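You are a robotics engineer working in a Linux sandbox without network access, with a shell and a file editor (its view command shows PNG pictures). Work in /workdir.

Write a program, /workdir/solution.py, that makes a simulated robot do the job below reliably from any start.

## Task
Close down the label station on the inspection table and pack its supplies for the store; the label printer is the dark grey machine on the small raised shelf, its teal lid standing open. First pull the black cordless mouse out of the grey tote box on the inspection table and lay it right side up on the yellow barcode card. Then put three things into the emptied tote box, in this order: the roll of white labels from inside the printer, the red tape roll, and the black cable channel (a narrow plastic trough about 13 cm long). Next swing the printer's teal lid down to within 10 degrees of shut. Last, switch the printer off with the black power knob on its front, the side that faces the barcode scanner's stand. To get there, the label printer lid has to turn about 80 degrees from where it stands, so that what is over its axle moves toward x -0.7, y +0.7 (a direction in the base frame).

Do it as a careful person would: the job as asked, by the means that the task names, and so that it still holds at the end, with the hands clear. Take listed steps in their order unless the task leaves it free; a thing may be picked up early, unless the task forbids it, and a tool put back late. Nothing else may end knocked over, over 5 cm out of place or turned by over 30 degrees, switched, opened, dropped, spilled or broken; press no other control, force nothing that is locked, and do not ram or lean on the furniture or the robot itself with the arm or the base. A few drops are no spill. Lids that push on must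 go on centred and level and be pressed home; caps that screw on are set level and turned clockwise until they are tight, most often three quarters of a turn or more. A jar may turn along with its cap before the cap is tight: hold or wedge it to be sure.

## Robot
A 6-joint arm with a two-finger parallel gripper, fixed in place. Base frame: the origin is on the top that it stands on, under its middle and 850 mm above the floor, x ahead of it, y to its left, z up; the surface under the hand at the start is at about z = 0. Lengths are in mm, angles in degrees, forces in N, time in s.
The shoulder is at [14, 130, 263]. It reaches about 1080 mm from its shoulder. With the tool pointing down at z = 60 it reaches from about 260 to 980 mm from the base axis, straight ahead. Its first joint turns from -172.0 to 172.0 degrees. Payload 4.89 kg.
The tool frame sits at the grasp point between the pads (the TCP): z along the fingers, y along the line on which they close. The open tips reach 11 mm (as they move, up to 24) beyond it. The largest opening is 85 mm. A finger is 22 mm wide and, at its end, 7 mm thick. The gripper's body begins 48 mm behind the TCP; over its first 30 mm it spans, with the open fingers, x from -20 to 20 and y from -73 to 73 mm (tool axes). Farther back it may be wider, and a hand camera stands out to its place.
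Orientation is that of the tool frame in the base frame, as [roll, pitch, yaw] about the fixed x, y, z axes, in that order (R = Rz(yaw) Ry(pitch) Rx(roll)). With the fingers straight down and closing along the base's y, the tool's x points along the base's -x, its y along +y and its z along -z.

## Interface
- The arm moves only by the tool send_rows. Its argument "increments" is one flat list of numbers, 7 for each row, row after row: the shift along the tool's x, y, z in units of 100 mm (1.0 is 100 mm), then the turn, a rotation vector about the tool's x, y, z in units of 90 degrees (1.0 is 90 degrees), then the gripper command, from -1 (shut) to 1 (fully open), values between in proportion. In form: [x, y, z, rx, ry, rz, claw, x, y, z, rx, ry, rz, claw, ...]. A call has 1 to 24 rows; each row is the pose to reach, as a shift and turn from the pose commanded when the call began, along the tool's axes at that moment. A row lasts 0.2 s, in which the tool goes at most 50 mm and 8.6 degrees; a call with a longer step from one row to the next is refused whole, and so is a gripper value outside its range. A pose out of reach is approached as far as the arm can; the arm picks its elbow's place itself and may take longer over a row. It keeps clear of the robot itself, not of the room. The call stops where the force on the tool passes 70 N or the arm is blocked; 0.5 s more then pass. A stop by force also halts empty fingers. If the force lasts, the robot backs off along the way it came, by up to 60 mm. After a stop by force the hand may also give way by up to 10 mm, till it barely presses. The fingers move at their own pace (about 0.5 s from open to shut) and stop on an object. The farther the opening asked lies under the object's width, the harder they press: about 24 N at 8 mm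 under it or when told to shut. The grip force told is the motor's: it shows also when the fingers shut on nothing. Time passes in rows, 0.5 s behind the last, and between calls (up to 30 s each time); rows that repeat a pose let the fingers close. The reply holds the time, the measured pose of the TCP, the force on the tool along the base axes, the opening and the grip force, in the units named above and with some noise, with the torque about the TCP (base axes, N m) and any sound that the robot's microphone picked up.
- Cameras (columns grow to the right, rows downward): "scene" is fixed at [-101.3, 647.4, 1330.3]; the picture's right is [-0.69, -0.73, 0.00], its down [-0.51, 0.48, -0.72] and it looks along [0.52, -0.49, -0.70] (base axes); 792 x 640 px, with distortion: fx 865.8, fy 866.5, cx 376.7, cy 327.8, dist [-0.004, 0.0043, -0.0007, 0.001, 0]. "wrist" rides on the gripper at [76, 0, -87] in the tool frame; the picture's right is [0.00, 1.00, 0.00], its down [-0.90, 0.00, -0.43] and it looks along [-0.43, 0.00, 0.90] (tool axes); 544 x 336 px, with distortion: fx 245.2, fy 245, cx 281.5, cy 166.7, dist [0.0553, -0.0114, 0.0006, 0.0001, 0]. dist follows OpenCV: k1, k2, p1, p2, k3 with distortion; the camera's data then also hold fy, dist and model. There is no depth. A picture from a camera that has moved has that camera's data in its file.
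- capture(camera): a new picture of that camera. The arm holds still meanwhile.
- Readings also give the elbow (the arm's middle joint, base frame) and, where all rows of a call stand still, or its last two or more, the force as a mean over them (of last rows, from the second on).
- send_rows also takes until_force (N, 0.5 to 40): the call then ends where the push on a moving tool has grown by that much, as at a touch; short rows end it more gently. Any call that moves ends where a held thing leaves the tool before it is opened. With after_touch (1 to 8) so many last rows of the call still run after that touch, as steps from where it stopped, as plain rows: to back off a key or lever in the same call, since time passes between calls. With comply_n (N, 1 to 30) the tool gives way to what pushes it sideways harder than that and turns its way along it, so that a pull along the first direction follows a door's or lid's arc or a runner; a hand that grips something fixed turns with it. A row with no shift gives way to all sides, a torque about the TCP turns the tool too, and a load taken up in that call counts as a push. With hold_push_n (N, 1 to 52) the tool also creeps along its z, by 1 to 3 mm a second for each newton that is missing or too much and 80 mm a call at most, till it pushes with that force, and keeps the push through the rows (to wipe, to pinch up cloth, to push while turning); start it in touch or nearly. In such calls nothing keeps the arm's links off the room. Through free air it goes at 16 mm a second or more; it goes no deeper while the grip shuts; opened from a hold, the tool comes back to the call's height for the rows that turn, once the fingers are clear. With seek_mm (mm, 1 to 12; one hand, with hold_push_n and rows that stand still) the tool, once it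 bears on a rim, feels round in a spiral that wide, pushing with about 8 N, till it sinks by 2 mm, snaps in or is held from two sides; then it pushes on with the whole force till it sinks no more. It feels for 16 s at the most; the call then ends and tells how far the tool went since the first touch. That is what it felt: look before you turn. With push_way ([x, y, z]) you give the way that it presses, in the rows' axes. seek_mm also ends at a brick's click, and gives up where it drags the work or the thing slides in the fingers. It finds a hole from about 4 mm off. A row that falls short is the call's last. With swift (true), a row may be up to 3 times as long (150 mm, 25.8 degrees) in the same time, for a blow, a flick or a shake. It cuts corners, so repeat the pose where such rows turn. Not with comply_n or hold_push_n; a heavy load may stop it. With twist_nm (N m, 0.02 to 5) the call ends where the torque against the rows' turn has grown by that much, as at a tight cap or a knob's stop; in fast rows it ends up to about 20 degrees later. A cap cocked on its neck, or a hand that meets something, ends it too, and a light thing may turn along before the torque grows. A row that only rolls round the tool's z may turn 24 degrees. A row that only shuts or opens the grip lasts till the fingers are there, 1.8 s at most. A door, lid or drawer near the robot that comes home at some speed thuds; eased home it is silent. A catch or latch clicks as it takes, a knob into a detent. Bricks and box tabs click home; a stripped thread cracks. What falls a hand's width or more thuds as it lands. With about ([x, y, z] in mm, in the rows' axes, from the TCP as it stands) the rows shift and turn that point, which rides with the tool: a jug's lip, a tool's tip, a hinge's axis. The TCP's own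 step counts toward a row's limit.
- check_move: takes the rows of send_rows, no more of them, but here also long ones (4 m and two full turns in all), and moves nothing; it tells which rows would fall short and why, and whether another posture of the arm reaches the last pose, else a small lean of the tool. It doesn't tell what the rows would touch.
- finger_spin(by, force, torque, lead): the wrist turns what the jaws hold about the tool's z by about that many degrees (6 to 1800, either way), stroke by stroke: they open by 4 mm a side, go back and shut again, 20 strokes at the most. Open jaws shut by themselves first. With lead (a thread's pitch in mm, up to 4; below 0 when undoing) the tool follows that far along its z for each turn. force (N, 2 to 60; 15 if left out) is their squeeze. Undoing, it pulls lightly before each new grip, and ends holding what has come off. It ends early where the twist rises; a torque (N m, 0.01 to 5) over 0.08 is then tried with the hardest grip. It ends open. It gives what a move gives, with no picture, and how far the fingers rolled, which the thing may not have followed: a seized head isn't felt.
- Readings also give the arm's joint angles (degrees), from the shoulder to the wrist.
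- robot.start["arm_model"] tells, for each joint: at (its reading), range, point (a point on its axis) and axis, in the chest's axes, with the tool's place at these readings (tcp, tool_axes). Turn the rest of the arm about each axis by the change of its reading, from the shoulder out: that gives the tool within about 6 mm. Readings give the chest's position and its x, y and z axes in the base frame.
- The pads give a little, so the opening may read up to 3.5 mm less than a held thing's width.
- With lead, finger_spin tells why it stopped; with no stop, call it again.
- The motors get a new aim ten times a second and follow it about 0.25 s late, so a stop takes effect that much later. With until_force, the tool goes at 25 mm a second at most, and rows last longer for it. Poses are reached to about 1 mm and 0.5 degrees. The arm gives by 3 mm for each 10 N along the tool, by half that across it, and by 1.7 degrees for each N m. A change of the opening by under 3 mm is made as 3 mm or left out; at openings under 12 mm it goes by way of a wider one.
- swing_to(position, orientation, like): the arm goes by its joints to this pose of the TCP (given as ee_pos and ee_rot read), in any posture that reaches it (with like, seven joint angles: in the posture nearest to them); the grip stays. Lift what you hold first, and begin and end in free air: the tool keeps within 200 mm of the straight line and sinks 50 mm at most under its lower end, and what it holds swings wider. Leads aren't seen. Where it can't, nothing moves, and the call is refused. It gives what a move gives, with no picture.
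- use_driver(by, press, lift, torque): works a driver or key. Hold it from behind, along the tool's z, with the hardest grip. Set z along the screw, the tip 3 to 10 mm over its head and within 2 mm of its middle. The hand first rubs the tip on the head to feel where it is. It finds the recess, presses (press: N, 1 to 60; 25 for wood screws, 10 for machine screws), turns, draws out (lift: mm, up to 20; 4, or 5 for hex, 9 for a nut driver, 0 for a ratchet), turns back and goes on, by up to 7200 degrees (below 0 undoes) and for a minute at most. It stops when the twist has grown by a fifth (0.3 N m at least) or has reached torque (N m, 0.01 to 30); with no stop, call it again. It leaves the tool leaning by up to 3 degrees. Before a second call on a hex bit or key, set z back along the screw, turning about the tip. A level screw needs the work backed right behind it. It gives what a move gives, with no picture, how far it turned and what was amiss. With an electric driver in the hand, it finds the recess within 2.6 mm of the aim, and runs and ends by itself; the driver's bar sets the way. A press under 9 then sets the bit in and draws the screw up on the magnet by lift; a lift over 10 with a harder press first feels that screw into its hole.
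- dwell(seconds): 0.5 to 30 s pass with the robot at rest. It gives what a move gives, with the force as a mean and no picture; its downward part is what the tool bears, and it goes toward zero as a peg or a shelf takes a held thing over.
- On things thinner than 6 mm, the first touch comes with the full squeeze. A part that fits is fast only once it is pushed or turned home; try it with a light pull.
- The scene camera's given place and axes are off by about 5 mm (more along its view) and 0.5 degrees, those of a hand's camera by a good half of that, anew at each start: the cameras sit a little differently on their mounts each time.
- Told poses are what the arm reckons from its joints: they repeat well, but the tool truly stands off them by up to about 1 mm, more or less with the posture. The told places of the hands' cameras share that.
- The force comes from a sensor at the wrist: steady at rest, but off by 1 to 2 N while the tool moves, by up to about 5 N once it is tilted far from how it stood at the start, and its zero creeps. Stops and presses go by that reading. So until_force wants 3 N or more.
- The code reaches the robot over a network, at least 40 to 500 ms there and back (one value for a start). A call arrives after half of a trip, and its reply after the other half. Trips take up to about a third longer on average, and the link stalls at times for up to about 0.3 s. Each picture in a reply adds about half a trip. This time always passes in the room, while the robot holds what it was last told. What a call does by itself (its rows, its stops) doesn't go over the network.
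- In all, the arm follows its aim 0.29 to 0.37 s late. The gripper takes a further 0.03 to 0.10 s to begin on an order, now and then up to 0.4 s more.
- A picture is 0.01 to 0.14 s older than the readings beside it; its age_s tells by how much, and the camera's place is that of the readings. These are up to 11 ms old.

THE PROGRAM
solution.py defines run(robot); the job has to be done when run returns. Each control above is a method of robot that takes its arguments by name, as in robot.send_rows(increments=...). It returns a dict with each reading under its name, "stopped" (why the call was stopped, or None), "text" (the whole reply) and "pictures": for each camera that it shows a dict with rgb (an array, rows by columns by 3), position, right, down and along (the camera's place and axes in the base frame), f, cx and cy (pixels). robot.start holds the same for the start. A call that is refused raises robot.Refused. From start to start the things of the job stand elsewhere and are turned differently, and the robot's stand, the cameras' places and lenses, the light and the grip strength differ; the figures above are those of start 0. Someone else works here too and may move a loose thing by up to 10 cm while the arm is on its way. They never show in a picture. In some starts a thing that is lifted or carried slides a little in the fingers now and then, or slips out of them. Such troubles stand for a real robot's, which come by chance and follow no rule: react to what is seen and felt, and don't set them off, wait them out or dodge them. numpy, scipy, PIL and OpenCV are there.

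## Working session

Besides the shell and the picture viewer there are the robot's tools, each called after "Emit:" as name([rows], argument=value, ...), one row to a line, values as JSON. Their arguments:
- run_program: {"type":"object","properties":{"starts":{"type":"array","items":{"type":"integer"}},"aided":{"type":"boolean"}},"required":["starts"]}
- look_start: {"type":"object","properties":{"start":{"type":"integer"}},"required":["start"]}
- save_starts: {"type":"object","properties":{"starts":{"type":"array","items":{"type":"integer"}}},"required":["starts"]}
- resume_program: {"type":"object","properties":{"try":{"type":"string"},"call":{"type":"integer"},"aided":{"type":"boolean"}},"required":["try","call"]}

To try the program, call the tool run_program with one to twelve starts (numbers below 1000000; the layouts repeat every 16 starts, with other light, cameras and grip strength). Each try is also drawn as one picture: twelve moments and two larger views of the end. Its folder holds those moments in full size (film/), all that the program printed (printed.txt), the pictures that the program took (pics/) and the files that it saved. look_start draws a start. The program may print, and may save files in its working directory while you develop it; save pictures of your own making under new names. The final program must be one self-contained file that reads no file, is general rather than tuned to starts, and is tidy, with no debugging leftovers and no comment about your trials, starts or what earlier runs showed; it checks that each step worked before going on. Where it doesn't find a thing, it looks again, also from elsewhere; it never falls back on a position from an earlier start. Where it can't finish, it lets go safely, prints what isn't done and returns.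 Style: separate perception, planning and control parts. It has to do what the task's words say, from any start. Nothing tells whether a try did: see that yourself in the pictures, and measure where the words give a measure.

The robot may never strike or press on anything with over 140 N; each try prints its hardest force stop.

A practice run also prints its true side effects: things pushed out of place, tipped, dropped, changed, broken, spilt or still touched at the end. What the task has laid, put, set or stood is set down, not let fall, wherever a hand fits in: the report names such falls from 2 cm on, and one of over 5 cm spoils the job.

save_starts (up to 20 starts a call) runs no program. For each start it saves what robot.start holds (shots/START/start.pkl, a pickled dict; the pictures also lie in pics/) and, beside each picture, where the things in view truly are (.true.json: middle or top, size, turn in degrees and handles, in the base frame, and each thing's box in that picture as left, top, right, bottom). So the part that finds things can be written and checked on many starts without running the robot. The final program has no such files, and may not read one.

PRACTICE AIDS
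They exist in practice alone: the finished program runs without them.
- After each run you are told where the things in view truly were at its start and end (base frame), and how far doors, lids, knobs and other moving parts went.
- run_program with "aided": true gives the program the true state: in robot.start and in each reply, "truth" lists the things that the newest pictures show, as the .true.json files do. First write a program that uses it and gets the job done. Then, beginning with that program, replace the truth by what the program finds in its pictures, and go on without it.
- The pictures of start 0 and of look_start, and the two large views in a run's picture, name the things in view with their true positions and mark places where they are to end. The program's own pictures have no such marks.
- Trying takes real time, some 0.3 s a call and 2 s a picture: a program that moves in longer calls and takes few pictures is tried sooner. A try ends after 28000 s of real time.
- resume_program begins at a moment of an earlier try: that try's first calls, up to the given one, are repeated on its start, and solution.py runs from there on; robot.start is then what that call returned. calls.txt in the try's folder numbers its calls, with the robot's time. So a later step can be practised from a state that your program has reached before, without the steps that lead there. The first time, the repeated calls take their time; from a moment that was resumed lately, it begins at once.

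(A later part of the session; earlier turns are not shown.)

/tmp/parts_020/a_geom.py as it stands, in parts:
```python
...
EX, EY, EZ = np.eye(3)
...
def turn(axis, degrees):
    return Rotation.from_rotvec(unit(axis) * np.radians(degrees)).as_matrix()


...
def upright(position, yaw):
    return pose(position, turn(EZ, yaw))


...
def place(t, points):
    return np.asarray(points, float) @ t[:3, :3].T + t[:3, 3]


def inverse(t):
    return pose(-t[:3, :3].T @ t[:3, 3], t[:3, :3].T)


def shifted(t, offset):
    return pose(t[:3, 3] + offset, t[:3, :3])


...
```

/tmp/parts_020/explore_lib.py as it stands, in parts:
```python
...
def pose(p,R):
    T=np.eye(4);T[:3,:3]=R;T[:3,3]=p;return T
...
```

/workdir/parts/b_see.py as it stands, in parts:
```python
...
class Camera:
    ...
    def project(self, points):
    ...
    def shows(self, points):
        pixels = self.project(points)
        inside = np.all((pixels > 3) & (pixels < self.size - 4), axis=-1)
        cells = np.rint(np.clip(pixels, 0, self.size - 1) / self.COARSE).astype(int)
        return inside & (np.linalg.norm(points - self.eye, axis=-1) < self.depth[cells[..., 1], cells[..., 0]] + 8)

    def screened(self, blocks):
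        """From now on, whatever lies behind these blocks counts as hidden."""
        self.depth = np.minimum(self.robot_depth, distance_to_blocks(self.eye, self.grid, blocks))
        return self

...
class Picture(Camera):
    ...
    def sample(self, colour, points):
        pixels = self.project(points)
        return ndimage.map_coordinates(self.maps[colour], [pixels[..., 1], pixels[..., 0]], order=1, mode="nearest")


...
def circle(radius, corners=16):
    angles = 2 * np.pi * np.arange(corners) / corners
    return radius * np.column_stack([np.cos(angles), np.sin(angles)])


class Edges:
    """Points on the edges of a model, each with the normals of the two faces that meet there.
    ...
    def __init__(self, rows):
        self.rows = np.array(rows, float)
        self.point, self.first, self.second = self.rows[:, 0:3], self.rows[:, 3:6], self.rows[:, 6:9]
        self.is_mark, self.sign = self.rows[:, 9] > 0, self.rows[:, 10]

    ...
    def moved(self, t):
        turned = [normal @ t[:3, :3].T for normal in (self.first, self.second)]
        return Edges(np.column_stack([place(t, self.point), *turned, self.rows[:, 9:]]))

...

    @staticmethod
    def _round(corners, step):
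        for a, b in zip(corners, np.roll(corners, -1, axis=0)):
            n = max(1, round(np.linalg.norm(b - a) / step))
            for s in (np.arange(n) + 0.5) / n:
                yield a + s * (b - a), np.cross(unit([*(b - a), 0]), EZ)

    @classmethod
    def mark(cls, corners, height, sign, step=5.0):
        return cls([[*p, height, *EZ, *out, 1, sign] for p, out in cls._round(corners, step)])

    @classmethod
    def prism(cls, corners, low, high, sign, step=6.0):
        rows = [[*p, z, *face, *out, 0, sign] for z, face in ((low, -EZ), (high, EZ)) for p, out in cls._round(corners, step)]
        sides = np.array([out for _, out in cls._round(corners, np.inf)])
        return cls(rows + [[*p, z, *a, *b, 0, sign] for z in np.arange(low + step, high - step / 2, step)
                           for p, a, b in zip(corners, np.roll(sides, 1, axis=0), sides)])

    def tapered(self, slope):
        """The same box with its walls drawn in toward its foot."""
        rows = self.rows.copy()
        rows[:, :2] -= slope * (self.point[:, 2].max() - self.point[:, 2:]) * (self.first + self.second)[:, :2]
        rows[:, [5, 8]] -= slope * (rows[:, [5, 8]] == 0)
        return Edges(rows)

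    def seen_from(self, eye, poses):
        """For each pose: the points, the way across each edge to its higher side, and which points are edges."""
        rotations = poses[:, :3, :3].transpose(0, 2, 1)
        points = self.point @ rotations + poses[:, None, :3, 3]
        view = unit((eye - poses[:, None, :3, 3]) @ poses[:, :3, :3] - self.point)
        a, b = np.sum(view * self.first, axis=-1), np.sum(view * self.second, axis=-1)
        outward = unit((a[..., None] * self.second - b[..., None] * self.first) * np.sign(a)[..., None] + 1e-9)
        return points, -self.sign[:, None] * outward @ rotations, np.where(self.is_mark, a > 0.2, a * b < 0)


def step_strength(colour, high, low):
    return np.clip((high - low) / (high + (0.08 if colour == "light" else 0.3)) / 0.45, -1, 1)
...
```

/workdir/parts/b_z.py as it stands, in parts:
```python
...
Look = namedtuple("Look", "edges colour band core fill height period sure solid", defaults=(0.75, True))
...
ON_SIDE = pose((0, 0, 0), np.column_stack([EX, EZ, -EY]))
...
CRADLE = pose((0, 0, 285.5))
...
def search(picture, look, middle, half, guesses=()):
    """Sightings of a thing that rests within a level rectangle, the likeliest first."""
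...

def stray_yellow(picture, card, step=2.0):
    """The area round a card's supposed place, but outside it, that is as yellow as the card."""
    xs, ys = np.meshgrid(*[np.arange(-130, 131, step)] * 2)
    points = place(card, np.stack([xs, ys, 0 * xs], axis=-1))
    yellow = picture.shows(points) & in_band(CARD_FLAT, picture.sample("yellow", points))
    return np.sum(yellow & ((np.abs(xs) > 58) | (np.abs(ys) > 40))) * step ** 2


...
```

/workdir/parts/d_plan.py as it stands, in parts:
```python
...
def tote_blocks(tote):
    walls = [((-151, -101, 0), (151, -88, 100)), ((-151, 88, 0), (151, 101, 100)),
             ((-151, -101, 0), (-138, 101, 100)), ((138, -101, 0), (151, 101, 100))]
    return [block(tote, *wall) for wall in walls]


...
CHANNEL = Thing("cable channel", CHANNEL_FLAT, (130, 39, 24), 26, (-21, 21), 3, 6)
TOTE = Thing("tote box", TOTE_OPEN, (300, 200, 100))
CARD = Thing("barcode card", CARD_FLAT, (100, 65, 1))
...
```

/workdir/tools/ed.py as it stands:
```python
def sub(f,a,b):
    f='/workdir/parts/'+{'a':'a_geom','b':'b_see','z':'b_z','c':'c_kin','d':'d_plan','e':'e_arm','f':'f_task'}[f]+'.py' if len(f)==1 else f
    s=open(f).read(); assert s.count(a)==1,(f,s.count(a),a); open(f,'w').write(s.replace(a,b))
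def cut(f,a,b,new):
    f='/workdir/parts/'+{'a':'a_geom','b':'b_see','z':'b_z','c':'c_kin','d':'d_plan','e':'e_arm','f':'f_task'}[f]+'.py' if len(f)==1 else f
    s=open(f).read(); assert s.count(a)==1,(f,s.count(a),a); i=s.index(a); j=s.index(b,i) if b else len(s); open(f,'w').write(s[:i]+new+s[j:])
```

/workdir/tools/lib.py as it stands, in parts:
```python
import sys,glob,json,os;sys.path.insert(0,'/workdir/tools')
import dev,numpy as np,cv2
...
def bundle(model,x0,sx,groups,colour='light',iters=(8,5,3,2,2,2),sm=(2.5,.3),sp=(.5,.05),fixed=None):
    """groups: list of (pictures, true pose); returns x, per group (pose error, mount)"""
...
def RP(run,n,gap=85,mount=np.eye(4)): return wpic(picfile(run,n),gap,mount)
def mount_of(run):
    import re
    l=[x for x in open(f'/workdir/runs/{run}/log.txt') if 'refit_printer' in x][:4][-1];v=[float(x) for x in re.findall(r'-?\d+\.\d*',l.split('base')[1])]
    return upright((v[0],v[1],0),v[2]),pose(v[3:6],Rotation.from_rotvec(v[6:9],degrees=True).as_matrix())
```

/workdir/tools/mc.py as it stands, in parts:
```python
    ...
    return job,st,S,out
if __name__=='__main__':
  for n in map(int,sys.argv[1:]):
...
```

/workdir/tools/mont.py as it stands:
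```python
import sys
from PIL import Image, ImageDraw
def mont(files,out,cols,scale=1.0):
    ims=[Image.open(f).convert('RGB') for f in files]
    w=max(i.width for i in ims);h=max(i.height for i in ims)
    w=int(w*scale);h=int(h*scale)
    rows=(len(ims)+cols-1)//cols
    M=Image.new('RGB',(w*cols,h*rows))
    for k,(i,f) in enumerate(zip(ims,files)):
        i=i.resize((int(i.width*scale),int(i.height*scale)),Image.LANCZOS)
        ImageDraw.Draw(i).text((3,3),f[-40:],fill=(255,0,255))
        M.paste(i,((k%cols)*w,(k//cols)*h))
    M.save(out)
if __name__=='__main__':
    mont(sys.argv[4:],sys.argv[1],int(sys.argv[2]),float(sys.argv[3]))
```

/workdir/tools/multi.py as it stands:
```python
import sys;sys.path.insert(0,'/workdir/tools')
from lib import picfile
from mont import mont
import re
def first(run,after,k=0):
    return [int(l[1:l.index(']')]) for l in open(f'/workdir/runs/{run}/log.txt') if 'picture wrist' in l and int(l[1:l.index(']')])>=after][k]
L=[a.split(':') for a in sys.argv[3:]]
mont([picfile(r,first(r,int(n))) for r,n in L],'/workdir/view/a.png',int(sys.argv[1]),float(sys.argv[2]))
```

View /workdir/view/a.png

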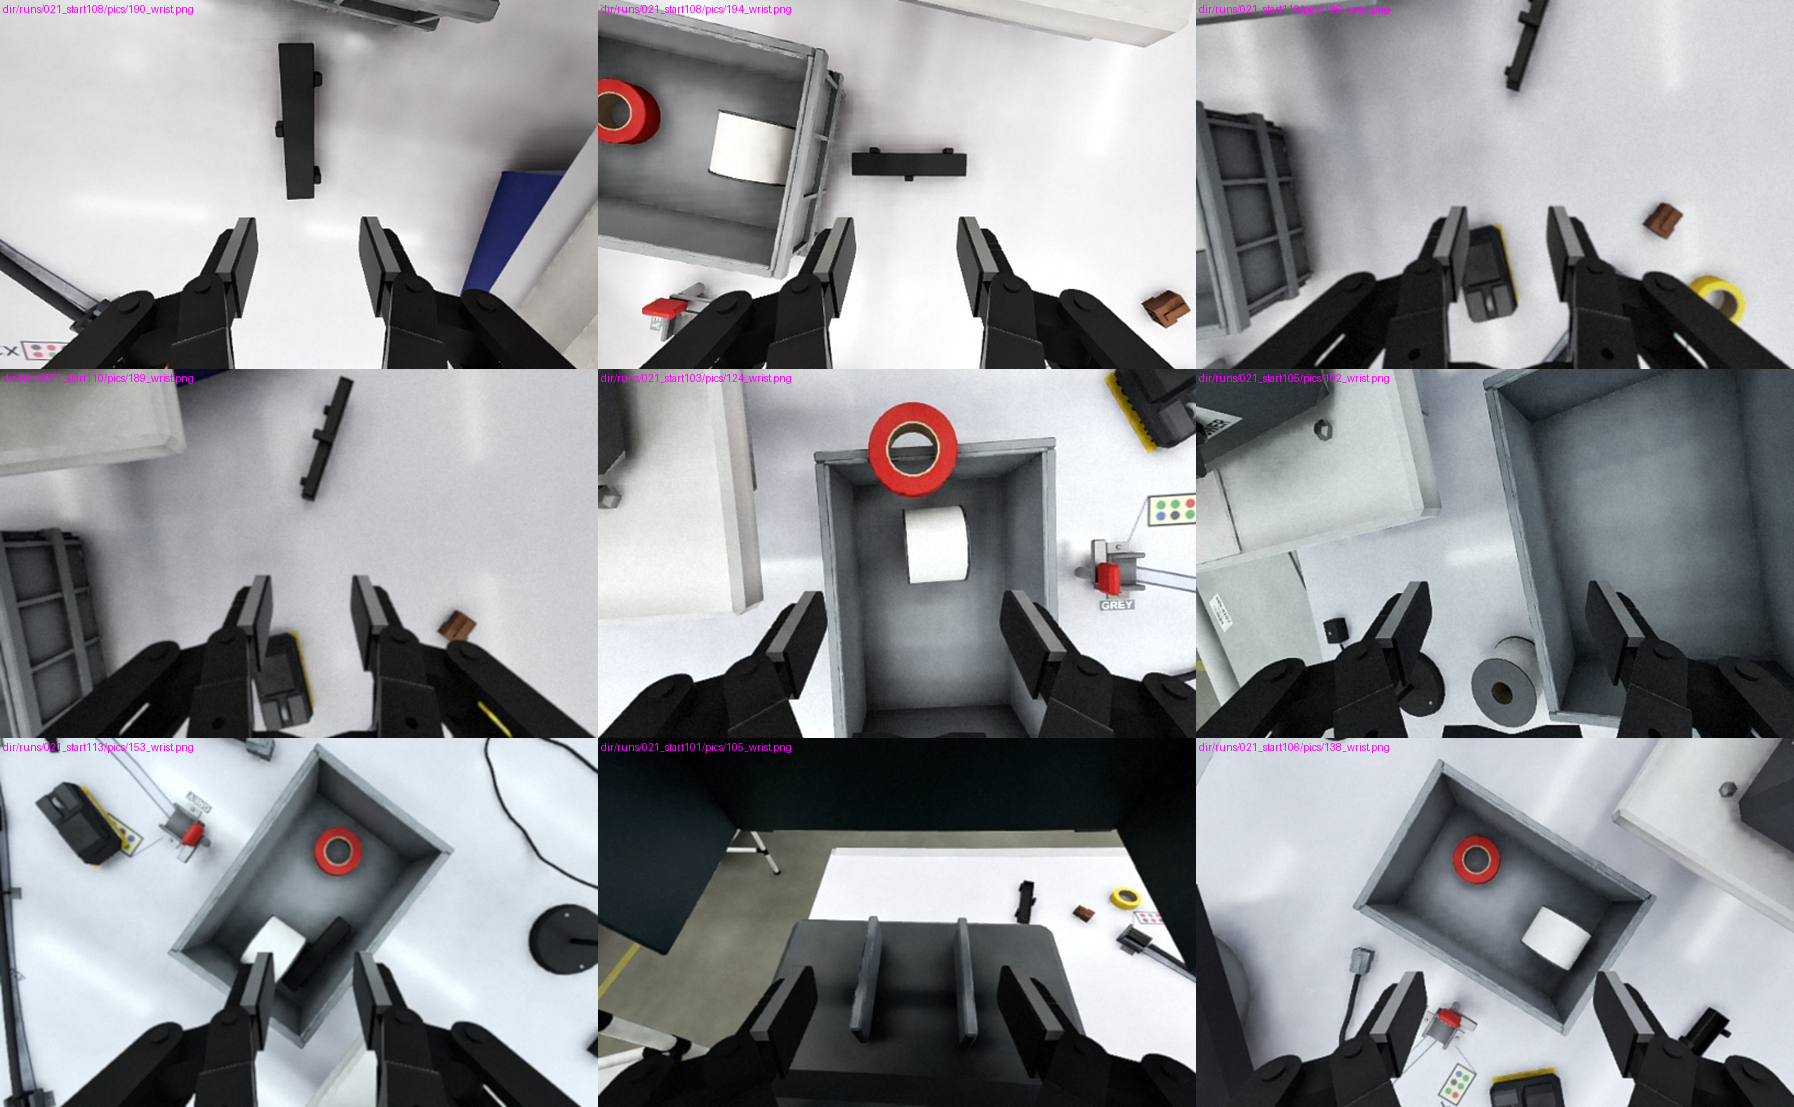

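```bash
cd /workdir && cat > /tmp/l.py <<'E'
import sys,re;sys.path.insert(0,'/workdir/tools')
from lib import *
ims=[]
for d in sorted(glob.glob('/workdir/runs/021_*')):
    run=os.path.basename(d);S,m=mount_of(run);L=open(d+'/log.txt').read().splitlines()
    n=[int(l[1:l.index(']')]) for l in L if 'stray_yellow' in l][-1]
    l=[l for l in L if l.startswith(f'[{n}] sightings mouse')][0];v=[float(x) for x in re.findall(r'-?\d+\.?\d*',l.split('mouse')[1])[:4]]
    p=RP(run,n,72,m);T=S@upright((v[0],v[1],25),v[3]);xs,ys=np.meshgrid(np.arange(-75,75,.6),np.arange(-50,50,.6))
    uv=p.project(place(T,np.stack([xs,-ys,0*xs],-1))).astype(np.float32)
    ims.append((255*(cv2.remap(p.rgb,uv[...,0],uv[...,1],cv2.INTER_CUBIC)/255.)**.6).astype(np.uint8))
cv2.imwrite('/workdir/view/a.png',np.vstack([np.hstack(ims[:6]),np.hstack(ims[6:])])[...,::-1])
E
python3 /tmp/l.py
```

```text
(no output)
```

View /workdir/view/a.png

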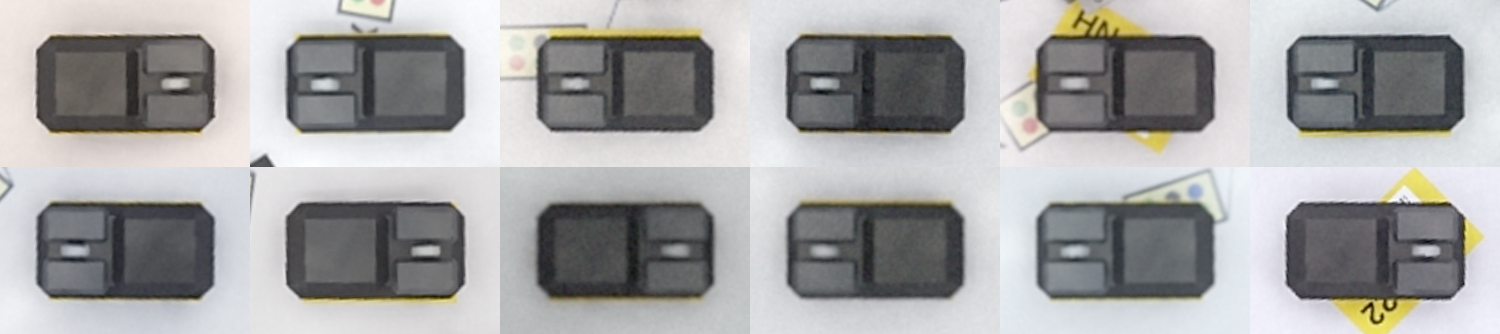

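```bash
cd /workdir && cat > /tmp/l.py <<'E'
import sys,re;sys.path.insert(0,'/workdir/tools')
from lib import *
out={}
for d in sorted(glob.glob('/workdir/runs/020_*')):
    run=os.path.basename(d);S,m=mount_of(run);L=open(d+'/log.txt').read().splitlines();gap=85;T=None
    for i,l in enumerate(L):
        if '_send' in l: gap=float(re.search(r'gap=([\d.]+)',l)[1])
        if 'set_down True' in l:
            j=[k for k in range(i,len(L)) if 'sightings' in L[k]][0]
            if 'tote box' not in L[j]: continue
            n=int(L[j][1:L[j].index(']')]);v=[float(x) for x in re.findall(r'-?\d+\.?\d*',L[j].split('tote box')[1])[:4]]
            what=[k for k in L[j:j+6] if k.startswith(f'[{n}] sightings')][-1].split()[2]
            T=S@upright((v[0],v[1],0),v[3]);p=RP(run,n,gap,m).screened(tote_blocks(T))
            xs,ys=np.meshgrid(np.arange(-130,131,2),np.arange(-80,81,2));P=place(T,np.stack([xs,ys,0*xs+15],-1));sh=p.shows(P)
            li=p.sample('light',P);op=lambda m:int(4*ndimage.binary_opening(m&sh,np.ones((5,5))).sum())
            out.setdefault(what,[]).append([op(li<t) for t in (.1,.13,.16,.2)]+[op(li>.7),op(p.sample('red',P)>.4),round(float(np.median(li[sh])),2)])
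for k,v in out.items(): print(k);print(np.array(v).T)
E
python3 /tmp/l.py
```

```text
label
[[    0.       0.       0.       0.       0.     232.       0.       0.       0.       0.       0.  ]
 [    0.       0.       0.       0.     268.     952.     120.       0.       0.       0.       0.  ]
 [    0.     388.       0.       0.    1376.    2628.     436.       0.       0.       0.       0.  ]
 [  304.    1776.    1460.       0.    2972.    6048.    2136.     372.       0.       0.     140.  ]
 [ 6652.    4688.    5264.   11796.    4144.    5168.    6528.   10044.   12900.   10752.    7908.  ]
 [    0.       0.       0.       0.       0.       0.       0.       0.       0.       0.       0.  ]
 [    0.48     0.51     0.47     0.57     0.46     0.37     0.5      0.55     0.57     0.55     0.51]]
red
[[    0.       0.       0.       0.       0.       0.       0.       0.       0.       0.       0.  ]
 [    0.       0.       0.       0.     324.     120.       0.       0.       0.       0.       0.  ]
 [    0.     308.       0.       0.    1528.    1080.     332.       0.       0.       0.       0.  ]
 [  208.    1628.    1428.    1712.    3092.    4876.    2136.    1108.       0.       0.     200.  ]
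 [ 5656.    4656.    5232.    6584.    4192.    5180.    6300.    5156.   10124.    8336.    7028.  ]
 [ 3052.    2996.    3120.    2972.    3088.    3140.    2936.    3020.    3060.    3040.    3028.  ]
 [    0.41     0.44     0.41     0.44     0.41     0.32     0.43     0.43     0.49     0.48     0.44]]
cable
[[ 1728.    1296.     924.       0.    2288.    3312.     552.    1256.     664.     620.     952.  ]
 [ 3556.    2060.    1584.     596.    4176.    4252.    1044.    2904.    1192.    1112.    1912.  ]
 [ 4976.    3324.    3220.    1276.    5092.    5808.    1776.    3784.    1776.    2252.    3224.  ]
 [ 6228.    4948.    4348.    3188.    7080.   10056.    3688.    6748.    3432.    3232.    4244.  ]
 [ 5180.    4420.    5280.    4948.    2008.    4408.    5264.    3524.    4560.    5224.    3724.  ]
 [ 1992.    2980.    2240.    2076.    3104.    3064.    2004.    2992.    3028.    2268.    3012.  ]
 [    0.34     0.37     0.36     0.43     0.33     0.27     0.39     0.33     0.43     0.41     0.38]]
```

```bash
cd /workdir && grep "sightings label roll" runs/021_start105/log.txt | cut -c1-120 | head -12; grep "sightings red" runs/021_start103/log.txt | tail -16 | cut -c1-100 | head -8; python3 tools/multi.py 3 1.1 021_start105:78 021_start105:84 021_start105:96 021_start105:100 021_start103:122 021_start103:180
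```

```text
[77] sightings label roll (-366.2,-69.1,0.0|110,t0)0.33/1.0 (-391.1,-42.7,0.0|56,t0)0.20/0.8 (-350.9,-70.8,0.0|178,t0)0.
[78] sightings label roll (-236.7,-410.7,0.0|90,t0)0.39/0.7 (-249.5,-411.1,0.0|92,t0)0.35/0.7 (-106.1,-763.9,0.0|122,t0)
[80] sightings label roll (56.6,-318.8,0.0|93,t0)0.36/0.8 (85.1,-432.7,0.0|105,t0)0.25/0.5 (152.8,-396.0,0.0|118,t0)0.19
[82] sightings label roll (-289.8,-470.3,0.0|112,t0)0.35/0.9 (-296.9,-491.2,0.0|175,t0)0.25/0.9 (39.9,-664.8,0.0|125,t0)
[85] sightings label roll (-61.6,-374.2,0.0|130,t0)0.24/0.8 (-225.4,-174.5,0.0|2,t0)0.25/0.7 (-272.3,-174.8,0.0|3,t0)0.1
[87] sightings label roll (178.6,-262.9,0.0|61,t0)0.15/0.9 (114.7,-106.9,0.0|178,t0)0.27/0.3 (139.4,-87.7,0.0|142,t0)0.1
[89] sightings label roll (76.0,-644.8,0.0|35,t0)0.47/0.5 (4.7,-700.1,0.0|127,t0)0.39/0.4 (236.4,-506.6,0.0|29,t0)0.22/1
[92] sightings label roll (-347.2,-747.6,0.0|7,t0)0.39/0.5 (-199.7,-458.2,0.0|106,t0)0.35/0.6 (-329.8,-823.3,0.0|15,t0)0
[94] sightings label roll (-175.3,-466.6,0.0|40,t0)0.31/0.7 (-340.6,-740.4,0.0|20,t0)0.28/0.6 (-149.6,-498.9,0.0|33,t0)0
[97] sightings label roll (-545.0,-40.3,0.0|-0,t0)0.19/1.0 (-563.3,-104.0,0.0|86,t0)0.16/0.9 (-562.8,-79.5,0.0|-1,t0)0.1
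[99] sightings label roll (-166.0,-161.4,0.0|129,t0)0.61/0.3 (-157.6,-154.5,0.0|130,t0)0.67/0.2 (-487.3,-107.5,0.0|101,t
[102] sightings label roll (-233.9,-270.5,4.0|82,t0)0.15/0.8 (-253.5,-267.7,4.0|136,t0)0.14/0.9 (-81.3,-267.9,0.0|111,t0
[105] sightings red tape roll  0.0s
[107] sightings red tape roll (63.9,-846.1,0.0|9,t0)0.23/0.2 (45.2,-841.6,0.0|25,t0)0.32/0.1 0.1s
[109] sightings red tape roll  0.1s
[111] sightings red tape roll  0.1s
[114] sightings red tape roll  0.1s
[116] sightings red tape roll  0.1s
[119] sightings red tape roll (-389.3,-246.1,4.0|-3,t0)0.16/0.5 (-354.3,-196.4,0.0|-3,t0)0.14/0.4 (-
[121] sightings red tape roll  0.1s
```

View /workdir/view/a.png

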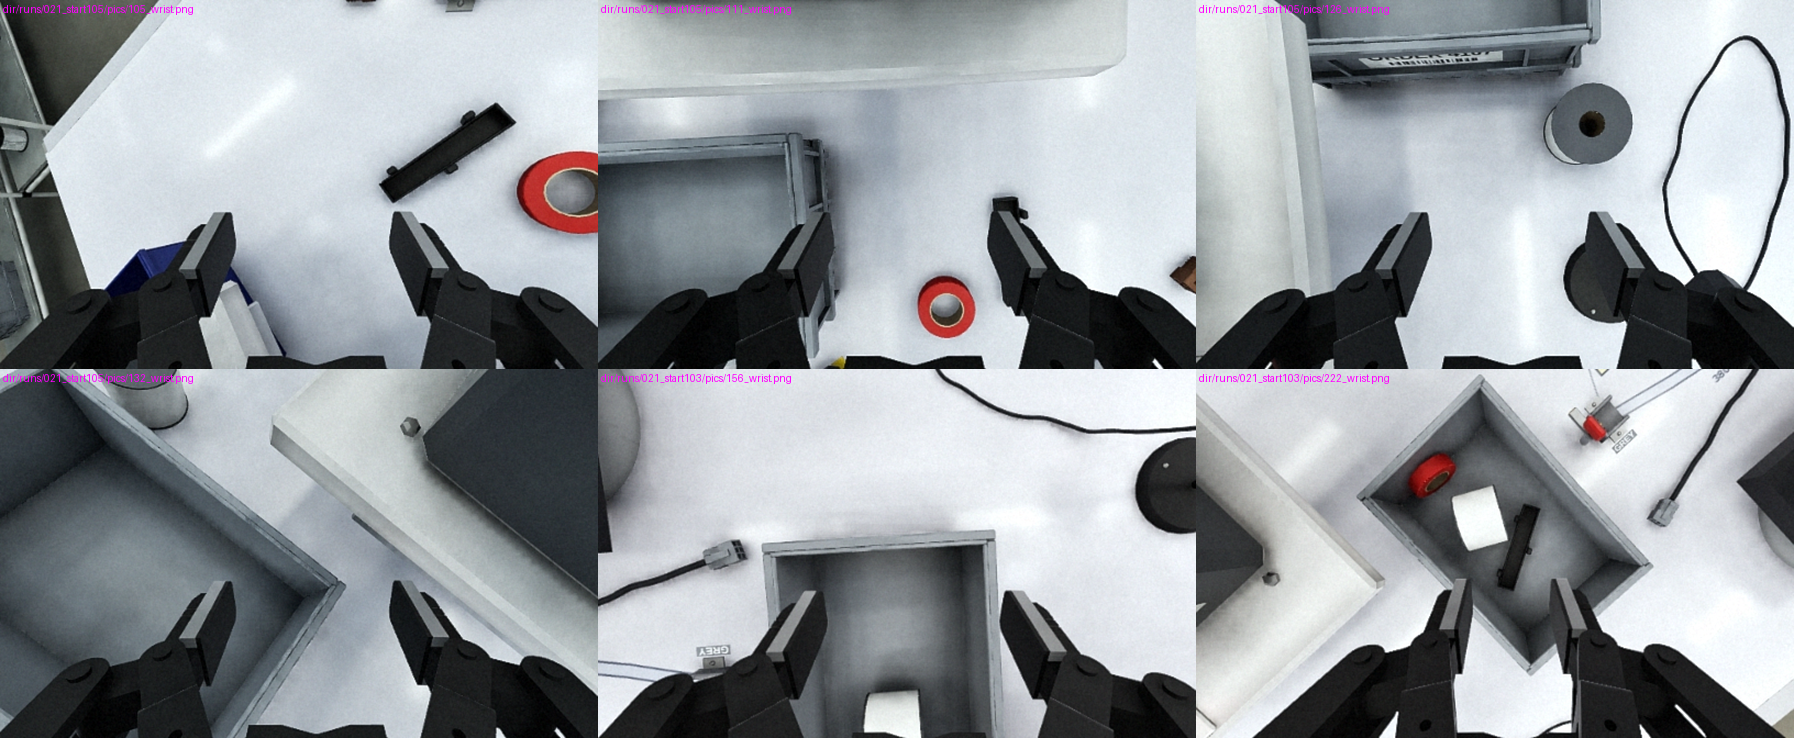

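```bash
cd /workdir && cp -r parts /tmp/parts_021 && cat > /tmp/e.py <<'E'
import sys;sys.path.insert(0,'/workdir/tools')
from ed import *
cut('b','''    @classmethod
    def mark''','    def tapered','''    @classmethod
    def mark(cls, corners, height, sign, step=5.0):
        """The border of a level patch."""
        return cls([[*p, height, *EZ, *out, 1, sign] for p, out in cls._round(corners, step)])

    @classmethod
    def collars(cls, corners, low, high, sign, step=6.0):
        """The two borders of a band round an upright prism."""
        return cls([[*p, z, *out, *face, 1, sign]
                    for z, face in ((low, -EZ), (high, EZ)) for p, out in cls._round(corners, step)])

    @classmethod
    def rims(cls, corners, low, high, sign, step=6.0):
        """The edges round the two ends of an upright prism."""
        return cls([[*p, z, *face, *out, 0, sign]
                    for z, face in ((low, -EZ), (high, EZ)) for p, out in cls._round(corners, step)])

    @classmethod
    def flanks(cls, corners, low, high, sign, step=6.0):
        """The upright edges of a prism."""
        sides = np.array([out for _, out in cls._round(corners, np.inf)])
        return cls([[*p, z, *a, *b, 0, sign] for z in np.arange(low + step, high - step / 2, step)
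                    for p, a, b in zip(corners, np.roll(sides, 1, axis=0), sides)])

    @classmethod
    def prism(cls, *shape):
        return cls.rims(*shape) + cls.flanks(*shape)

''')
sub('b','self.rows = np.array(rows, float)','self.rows = np.array(rows, float).reshape(-1, 11)')
E
python3 /tmp/e.py; cat > /tmp/roll.py <<'E'
import sys,re;sys.path.insert(0,'/workdir/tools')
from lib import *
D=[]
for d in sorted(glob.glob('/workdir/runs/02[01]_*'))+sorted(glob.glob('/workdir/runs/013_*')):
    run=os.path.basename(d);S,m=mount_of(run)
    for k,l in enumerate(x for x in open(d+'/log.txt') if 'search roll' in x):
        n=int(l[1:l.index(']')]);D.append((run,n,k,S,RP(run,n,82,m),l.split('search roll')[1].split()[0]))
def paper(x): return (Edges.collars(circle(x[0],24),-x[1],x[1],1)+Edges.flanks(circle(x[0],24),-x[1],x[1],1)).moved(shifted(ON_SIDE,x[2]*EZ))
if __name__=='__main__':
    print(len(D))
    first=[d for d in D if d[2]==0]
    x,out,T=bundle(paper,[38,27,38.5],[3,3,.01],[([d[4]],d[3]@CRADLE) for d in first],sm=(.2,.03),sp=(.7,.3),iters=(4,3,2,2))
    print(out[:,:3].mean(0),out[:,:3].std(0))
E
python3 /tmp/roll.py; python3 tools/multi.py 3 1.1 021_start100:49 021_start101:61 021_start103:63 021_start104:77 021_start109:67 021_start114:97
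```

```text
38
median px 0.13 x [38.4, 27.5, 38.5] sd [0.1, 0.0, 0.0]
[-0.12337499 -0.13408984 -0.00016866] [0.6393748  0.70058018 0.05313622]
```

View /workdir/view/a.png

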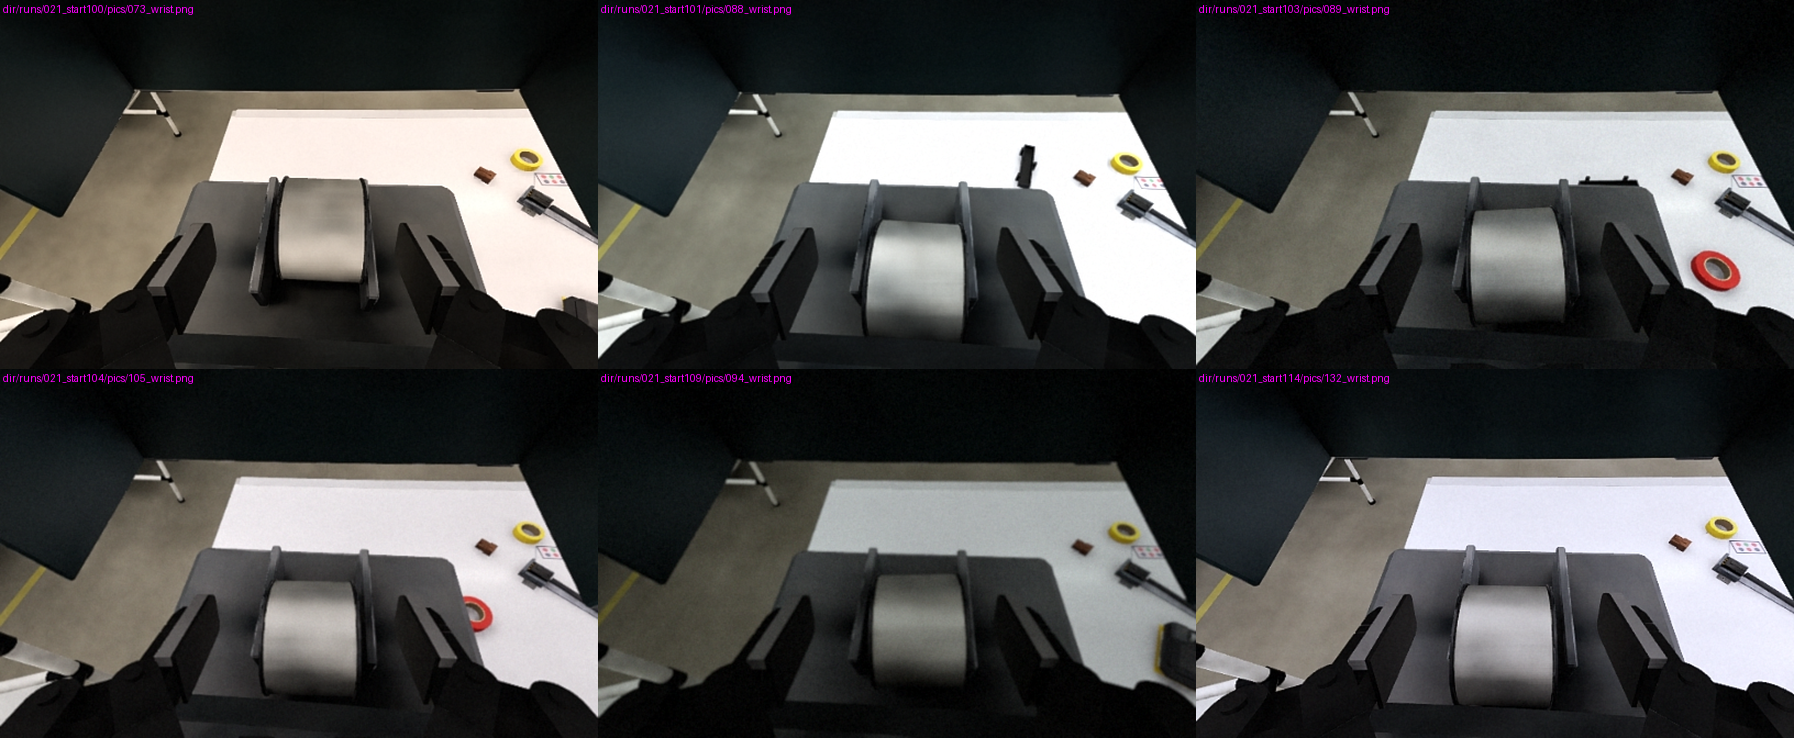

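```bash
cd /workdir && python3 - <<'E'
import json,glob
seen=set()
for f in glob.glob('shots/*/pics/*.true.json'):
    for t in json.load(open(f))['things']:
        if t['name'] in('label roll','cordless mouse','cable channel') and t['name'] not in seen: seen.add(t['name']);print({k:v for k,v in t.items() if k!='box'})
E
cat > /tmp/roll2.py <<'E'
exec(open('/tmp/roll.py').read().split("if __name__")[0])
import time
PAPER=Edges.collars(circle(38.4,24),-27.5,27.5,1)+Edges.flanks(circle(38.4,24),-27.5,27.5,1)
def rest(tilt): return pose((0,0,40*np.cos(np.radians(tilt))+30*np.sin(np.radians(tilt))),turn(EX,tilt)@ON_SIDE[:3,:3])
def find(p,S):
    out=[]
    for tilt in (0,22,34,46,58,90):
        look=Look(PAPER.moved(rest(tilt)),'light',(0.22,2),24,0.6,70,{0:180,90:0}.get(tilt,360),0.3)
        for s in search(p,look,S@pose((0,0,284)),(60,102))[:2]:
            if s.share>.6 and place(inverse(S),s.pose[:3,3])[0]<64: out.append((round(s.quality,2),tilt,err(s.pose,S,360)))
    return sorted(out)[::-1]
for run,n,k,S,p,old in D:
    t=time.time();o=find(p,S)
    if k or o[0][1] or o[0][0]<.4 or run.endswith('0'): print(run,k,old,o[:3],round(time.time()-t,1))
E
python3 /tmp/roll2.py
```

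```text
{'name': 'cordless mouse', 'centre': [516.0, 21.0, 21.0], 'size': [60.0, 110.0, 34.0], 'yaw': 135.0, 'tilt': 0, 'foot_top_z': [4.0, 38.0]}
{'name': 'label roll', 'centre': [902.0, 39.0, 324.0], 'size': [60.0, 77.0, 77.0], 'yaw': -135.0, 'tilt': 0, 'foot_top_z': [285.0, 362.0]}
{'name': 'cable channel', 'centre': [838.0, -260.0, 12.0], 'size': [130.0, 39.0, 24.0], 'yaw': 153.0, 'tilt': 0, 'foot_top_z': [0.0, 24.0]}
020_start50 0 (-0.4,-0.6,285.5|180,t0)0.43/1.0 [(0.43, 0, '(0.3,-0.5,0.0)'), (0.37, 90, '(-14.9,-13.3,-36.1)'), (0.34, 46, '(60.0,54.0,130.0)')] 1.8
020_start51 0 (-0.5,-1.0,285.5|-0,t0)0.42/1.0 [(0.44, 58, '(-20.9,7.3,73.7)'), (0.38, 58, '(-4.4,-7.0,108.4)'), (0.32, 46, '(54.0,54.0,130.0)')] 1.7
020_start52 0 (-1.0,1.7,285.5|0,t0)0.42/1.0 [(1.0, 58, '(13.5,-4.1,109.1)'), (0.42, 0, '(-0.3,1.6,0.1)'), (0.37, 90, '(9.0,4.3,103.6)')] 1.8
020_start53 0 (-0.6,0.7,285.5|-0,t0)0.41/1.0 [(1.0, 58, '(30.0,-6.0,70.0)'), (0.51, 58, '(-6.0,6.0,130.0)'), (0.44, 46, '(54.0,-48.0,60.0)')] 1.7
020_start57 0 (-1.0,0.6,285.5|0,t0)0.47/1.0 [(0.49, 58, '(-9.2,6.3,133.2)'), (0.39, 90, '(-15.1,-11.1,-40.2)'), (0.33, 22, '(-1.6,-92.2,21.2)')] 1.8
020_start58 0 (-0.6,-0.2,285.5|0,t0)0.42/1.0 [(1.0, 58, '(8.8,-5.1,110.0)'), (0.41, 46, '(4.5,80.2,109.5)'), (0.32, 90, '(-13.5,-11.4,11.9)')] 1.9
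020_start58 1 (31.1,83.1,285.5|74,t0)0.25/0.9 [(1.0, 58, '(-13.9,-13.9,58.4)'), (0.46, 46, '(-12.4,-9.0,-4.1)'), (0.39, 58, '(60.5,37.7,108.0)')] 1.5
020_start59 0 (-0.5,-0.3,285.5|0,t0)0.41/1.0 [(0.32, 0, '(-23.6,5.0,93.7)'), (0.3, 90, '(17.1,1.7,-35.5)'), (0.3, 46, '(60.0,54.0,130.0)')] 2.0
020_start59 1 (-35.5,-2.1,285.5|110,t0)0.35/1.0 [(1.0, 58, '(-38.3,-8.4,111.8)'), (0.63, 90, '(-41.6,-0.2,-0.0)'), (0.54, 0, '(-36.2,-2.2,2.7)')] 2.2
020_start59 2 (-35.5,-1.9,285.5|3,t0)0.64/1.0 [(1.0, 58, '(-38.4,4.7,74.6)'), (0.81, 90, '(-43.2,-1.2,0.1)'), (0.78, 90, '(-30.0,-2.4,0.0)')] 2.2
020_start60 0 (-1.0,-0.1,285.5|0,t0)0.42/1.0 [(0.54, 90, '(16.2,1.4,-52.1)'), (0.41, 0, '(1.3,-0.2,-0.2)'), (0.37, 90, '(-12.6,-11.3,57.4)')] 2.1
020_start62 0 (-0.7,0.5,285.5|-0,t0)0.42/1.0 [(0.56, 46, '(61.5,52.1,123.8)'), (0.47, 90, '(14.3,4.4,-13.2)'), (0.42, 0, '(0.0,0.5,-0.1)')] 1.9
020_start63 0 (-0.9,-0.1,285.5|0,t0)0.41/1.0 [(0.72, 58, '(30.0,-6.0,70.0)'), (0.42, 0, '(-0.1,-0.2,0.0)'), (0.37, 90, '(13.8,2.6,-91.4)')] 1.9
021_start100 0 (-0.5,-0.3,285.5|0,t0)0.46/1.0 [(0.5, 58, '(-6.0,-6.0,110.0)'), (0.41, 0, '(3.3,-0.3,0.0)'), (0.37, 0, '(-23.5,4.8,93.1)')] 2.0
021_start100 1 (-0.5,-5.2,285.5|-0,t0)0.53/1.0 [(0.58, 46, '(10.2,75.2,104.4)'), (0.32, 90, '(9.0,-3.8,84.3)'), (0.32, 90, '(-16.5,-11.8,22.3)')] 2.2
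021_start101 0 (-0.5,-0.2,285.5|0,t0)0.41/1.0 [(0.31, 90, '(8.5,2.0,58.4)'), (0.3, 46, '(60.0,54.0,130.0)'), (0.28, 90, '(-13.9,-11.0,-18.4)')] 2.0
021_start101 1 (-35.6,-3.5,285.5|-1,t0)0.72/1.0 [(1.0, 58, '(-51.7,28.3,128.7)'), (1.0, 58, '(-39.4,-8.4,111.9)'), (0.75, 46, '(61.0,52.1,123.7)')] 2.3
021_start101 2 (74.1,56.4,285.5|90,t0)0.32/1.0 [(0.98, 58, '(4.1,66.5,107.8)'), (0.66, 46, '(22.5,-75.3,80.2)'), (0.34, 46, '(54.0,54.0,130.0)')] 1.8
021_start102 0 (-0.1,-2.9,285.5|0,t0)0.51/1.0 [(1.0, 58, '(9.3,-8.6,109.1)'), (0.53, 46, '(56.6,50.0,124.4)'), (0.5, 58, '(49.2,-76.4,72.1)')] 2.1
021_start103 0 (-0.5,-0.2,285.5|0,t0)0.47/1.0 [(0.58, 46, '(-6.0,-102.0,30.0)'), (0.41, 90, '(10.9,1.9,-135.6)'), (0.33, 0, '(-24.2,-5.8,88.3)')] 1.8
021_start103 1 (-28.1,-0.4,285.5|4,t0)0.70/1.0 [(0.91, 90, '(-29.1,-2.6,0.0)'), (0.71, 0, '(-28.3,-0.4,5.5)'), (0.57, 0, '(-32.8,-6.5,98.9)')] 1.9
021_start104 0 (-0.9,0.1,285.5|0,t0)0.44/1.0 [(0.48, 58, '(-9.0,5.9,129.4)'), (0.42, 0, '(-0.2,0.2,-180.0)'), (0.38, 58, '(-8.3,-5.8,112.0)')] 2.1
021_start104 1 (-30.9,2.0,285.5|180,t0)0.55/1.0 [(1.0, 58, '(-33.8,9.1,78.5)'), (0.88, 90, '(-37.4,4.1,0.1)'), (0.65, 0, '(-32.9,2.0,-177.9)')] 2.2
021_start105 0 (-0.4,-2.5,285.5|-0,t0)0.41/1.0 [(0.44, 34, '(60.9,49.9,111.1)'), (0.43, 46, '(-4.9,-9.3,103.9)'), (0.42, 46, '(18.0,54.0,140.0)')] 1.9
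021_start108 0 (-0.8,0.4,285.5|0,t0)0.41/1.0 [(1.0, 58, '(6.0,-6.0,110.0)'), (0.42, 0, '(-0.2,0.4,0.3)'), (0.32, 90, '(8.3,3.1,28.6)')] 2.2
021_start109 0 (-0.5,-0.6,285.5|1,t0)0.52/1.0 [(1.0, 58, '(6.0,-6.0,110.0)'), (0.37, 90, '(9.2,1.9,-164.8)'), (0.36, 22, '(-15.7,11.1,-3.3)')] 1.9
021_start109 1 (-22.0,-4.0,285.5|2,t0)0.69/1.0 [(1.0, 90, '(-25.8,-5.4,-0.0)'), (1.0, 58, '(-25.6,1.2,75.2)'), (0.5, 58, '(27.7,73.6,109.3)')] 2.0
021_start110 0 (0.0,-1.0,285.5|-180,t0)0.47/1.0 [(1.0, 58, '(14.2,-5.4,110.3)'), (0.91, 46, '(56.1,51.1,123.8)'), (0.47, 0, '(-0.0,-0.9,-0.2)')] 1.9
021_start113 0 (-0.6,-0.7,285.5|0,t0)0.41/1.0 [(1.0, 58, '(7.4,4.4,74.7)'), (0.35, 90, '(17.8,1.0,-38.0)'), (0.34, 0, '(-23.7,4.7,93.1)')] 2.1
021_start113 1 (-33.2,2.0,285.5|0,t0)0.72/1.0 [(1.0, 58, '(-37.3,9.4,75.5)'), (0.76, 58, '(30.0,-6.0,70.0)'), (0.71, 0, '(-33.9,2.6,0.4)')] 2.4
021_start114 1 (-33.8,3.0,285.5|1,t0)0.72/1.0 [(1.0, 58, '(-37.6,-0.8,115.1)'), (0.51, 22, '(-52.0,15.1,2.0)'), (0.4, 22, '(-39.1,-7.5,175.0)')] 2.4
013_start39 0 (-0.8,-0.0,285.5|0,t0)0.44/1.0 [(0.41, 58, '(-21.5,8.1,73.2)'), (0.39, 58, '(-10.3,-5.1,51.1)'), (0.36, 90, '(18.2,2.2,-42.7)')] 1.9
013_start40 0 (-0.7,-0.8,285.5|0,t0)0.42/1.0 [(0.59, 58, '(-9.4,-7.1,111.0)'), (0.34, 0, '(-23.2,4.5,93.7)'), (0.33, 58, '(-38.4,74.5,111.7)')] 2.0
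013_start45 0 (-0.6,0.2,285.5|0,t0)0.41/1.0 [(0.48, 58, '(-10.9,3.8,71.3)'), (0.34, 0, '(-23.5,-5.4,88.5)'), (0.32, 46, '(60.0,54.0,130.0)')] 2.0
```

```bash
cd /workdir; ls; ls parts tools runs; wc -l parts/*; cat tools/build.sh tools/exp.sh tools/ed.py
```

```text
parts
pics
runs
shots
solution.py
start0
tools
view
parts:
a_geom.py
b_see.py
b_z.py
c_kin.py
d_plan.py
e_arm.py
ex1.py
ex2.py
ex3.py
exlib2.py
explore_lib.py
f_task.py

runs:
002_start2
003_start1
004_start0
005_start16
005_start22
005_start27
005_start29
006_start32
007_start32
007_start33
008_start33
009_start33
010_start33
011_start33
012_start33
013_start39
013_start40
013_start43
013_start45
014_start43
015_start43
016_start45
017_start45
018_start45
019_start45
020_start48
020_start50
020_start51
020_start52
020_start53
020_start54
020_start57
020_start58
020_start59
020_start60
020_start62
020_start63
021_start100
021_start101
021_start102
021_start103
021_start104
021_start105
021_start106
021_start108
021_start109
021_start110
021_start113
021_start114

tools:
brief.sh
build.sh
dev.py
devlog.py
dry.py
ed.py
exp.sh
fake.py
kin.py
lib.py
mc.py
mont.py
multi.py
pics.py
seg.sh
stress.py
why.py
   93 parts/a_geom.py
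  274 parts/b_see.py
  146 parts/b_z.py
  244 parts/c_kin.py
  302 parts/d_plan.py
   91 parts/e_arm.py
   30 parts/ex1.py
   40 parts/ex2.py
   19 parts/ex3.py
   58 parts/exlib2.py
   43 parts/explore_lib.py
  588 parts/f_task.py
 1928 total
#!/bin/bash
cd /workdir; cat parts/[a-z]_*.py > solution.py; [ "$1" = final ] || cat tools/devlog.py >> solution.py; python -m py_compile solution.py && rm -rf __pycache__; wc -l solution.py
#!/bin/bash
# usage: exp.sh file  -> solution.py = library + devlog + experiment
cd /workdir; cat parts/[a-z]_*.py tools/devlog.py $1 > solution.py; python -m py_compile solution.py && rm -rf __pycache__
def sub(f,a,b):
    f='/workdir/parts/'+{'a':'a_geom','b':'b_see','z':'b_z','c':'c_kin','d':'d_plan','e':'e_arm','f':'f_task'}[f]+'.py' if len(f)==1 else f
    s=open(f).read(); assert s.count(a)==1,(f,s.count(a),a); open(f,'w').write(s.replace(a,b))
def cut(f,a,b,new):
    f='/workdir/parts/'+{'a':'a_geom','b':'b_see','z':'b_z','c':'c_kin','d':'d_plan','e':'e_arm','f':'f_task'}[f]+'.py' if len(f)==1 else f
    s=open(f).read(); assert s.count(a)==1,(f,s.count(a),a); i=s.index(a); j=s.index(b,i) if b else len(s); open(f,'w').write(s[:i]+new+s[j:])
```

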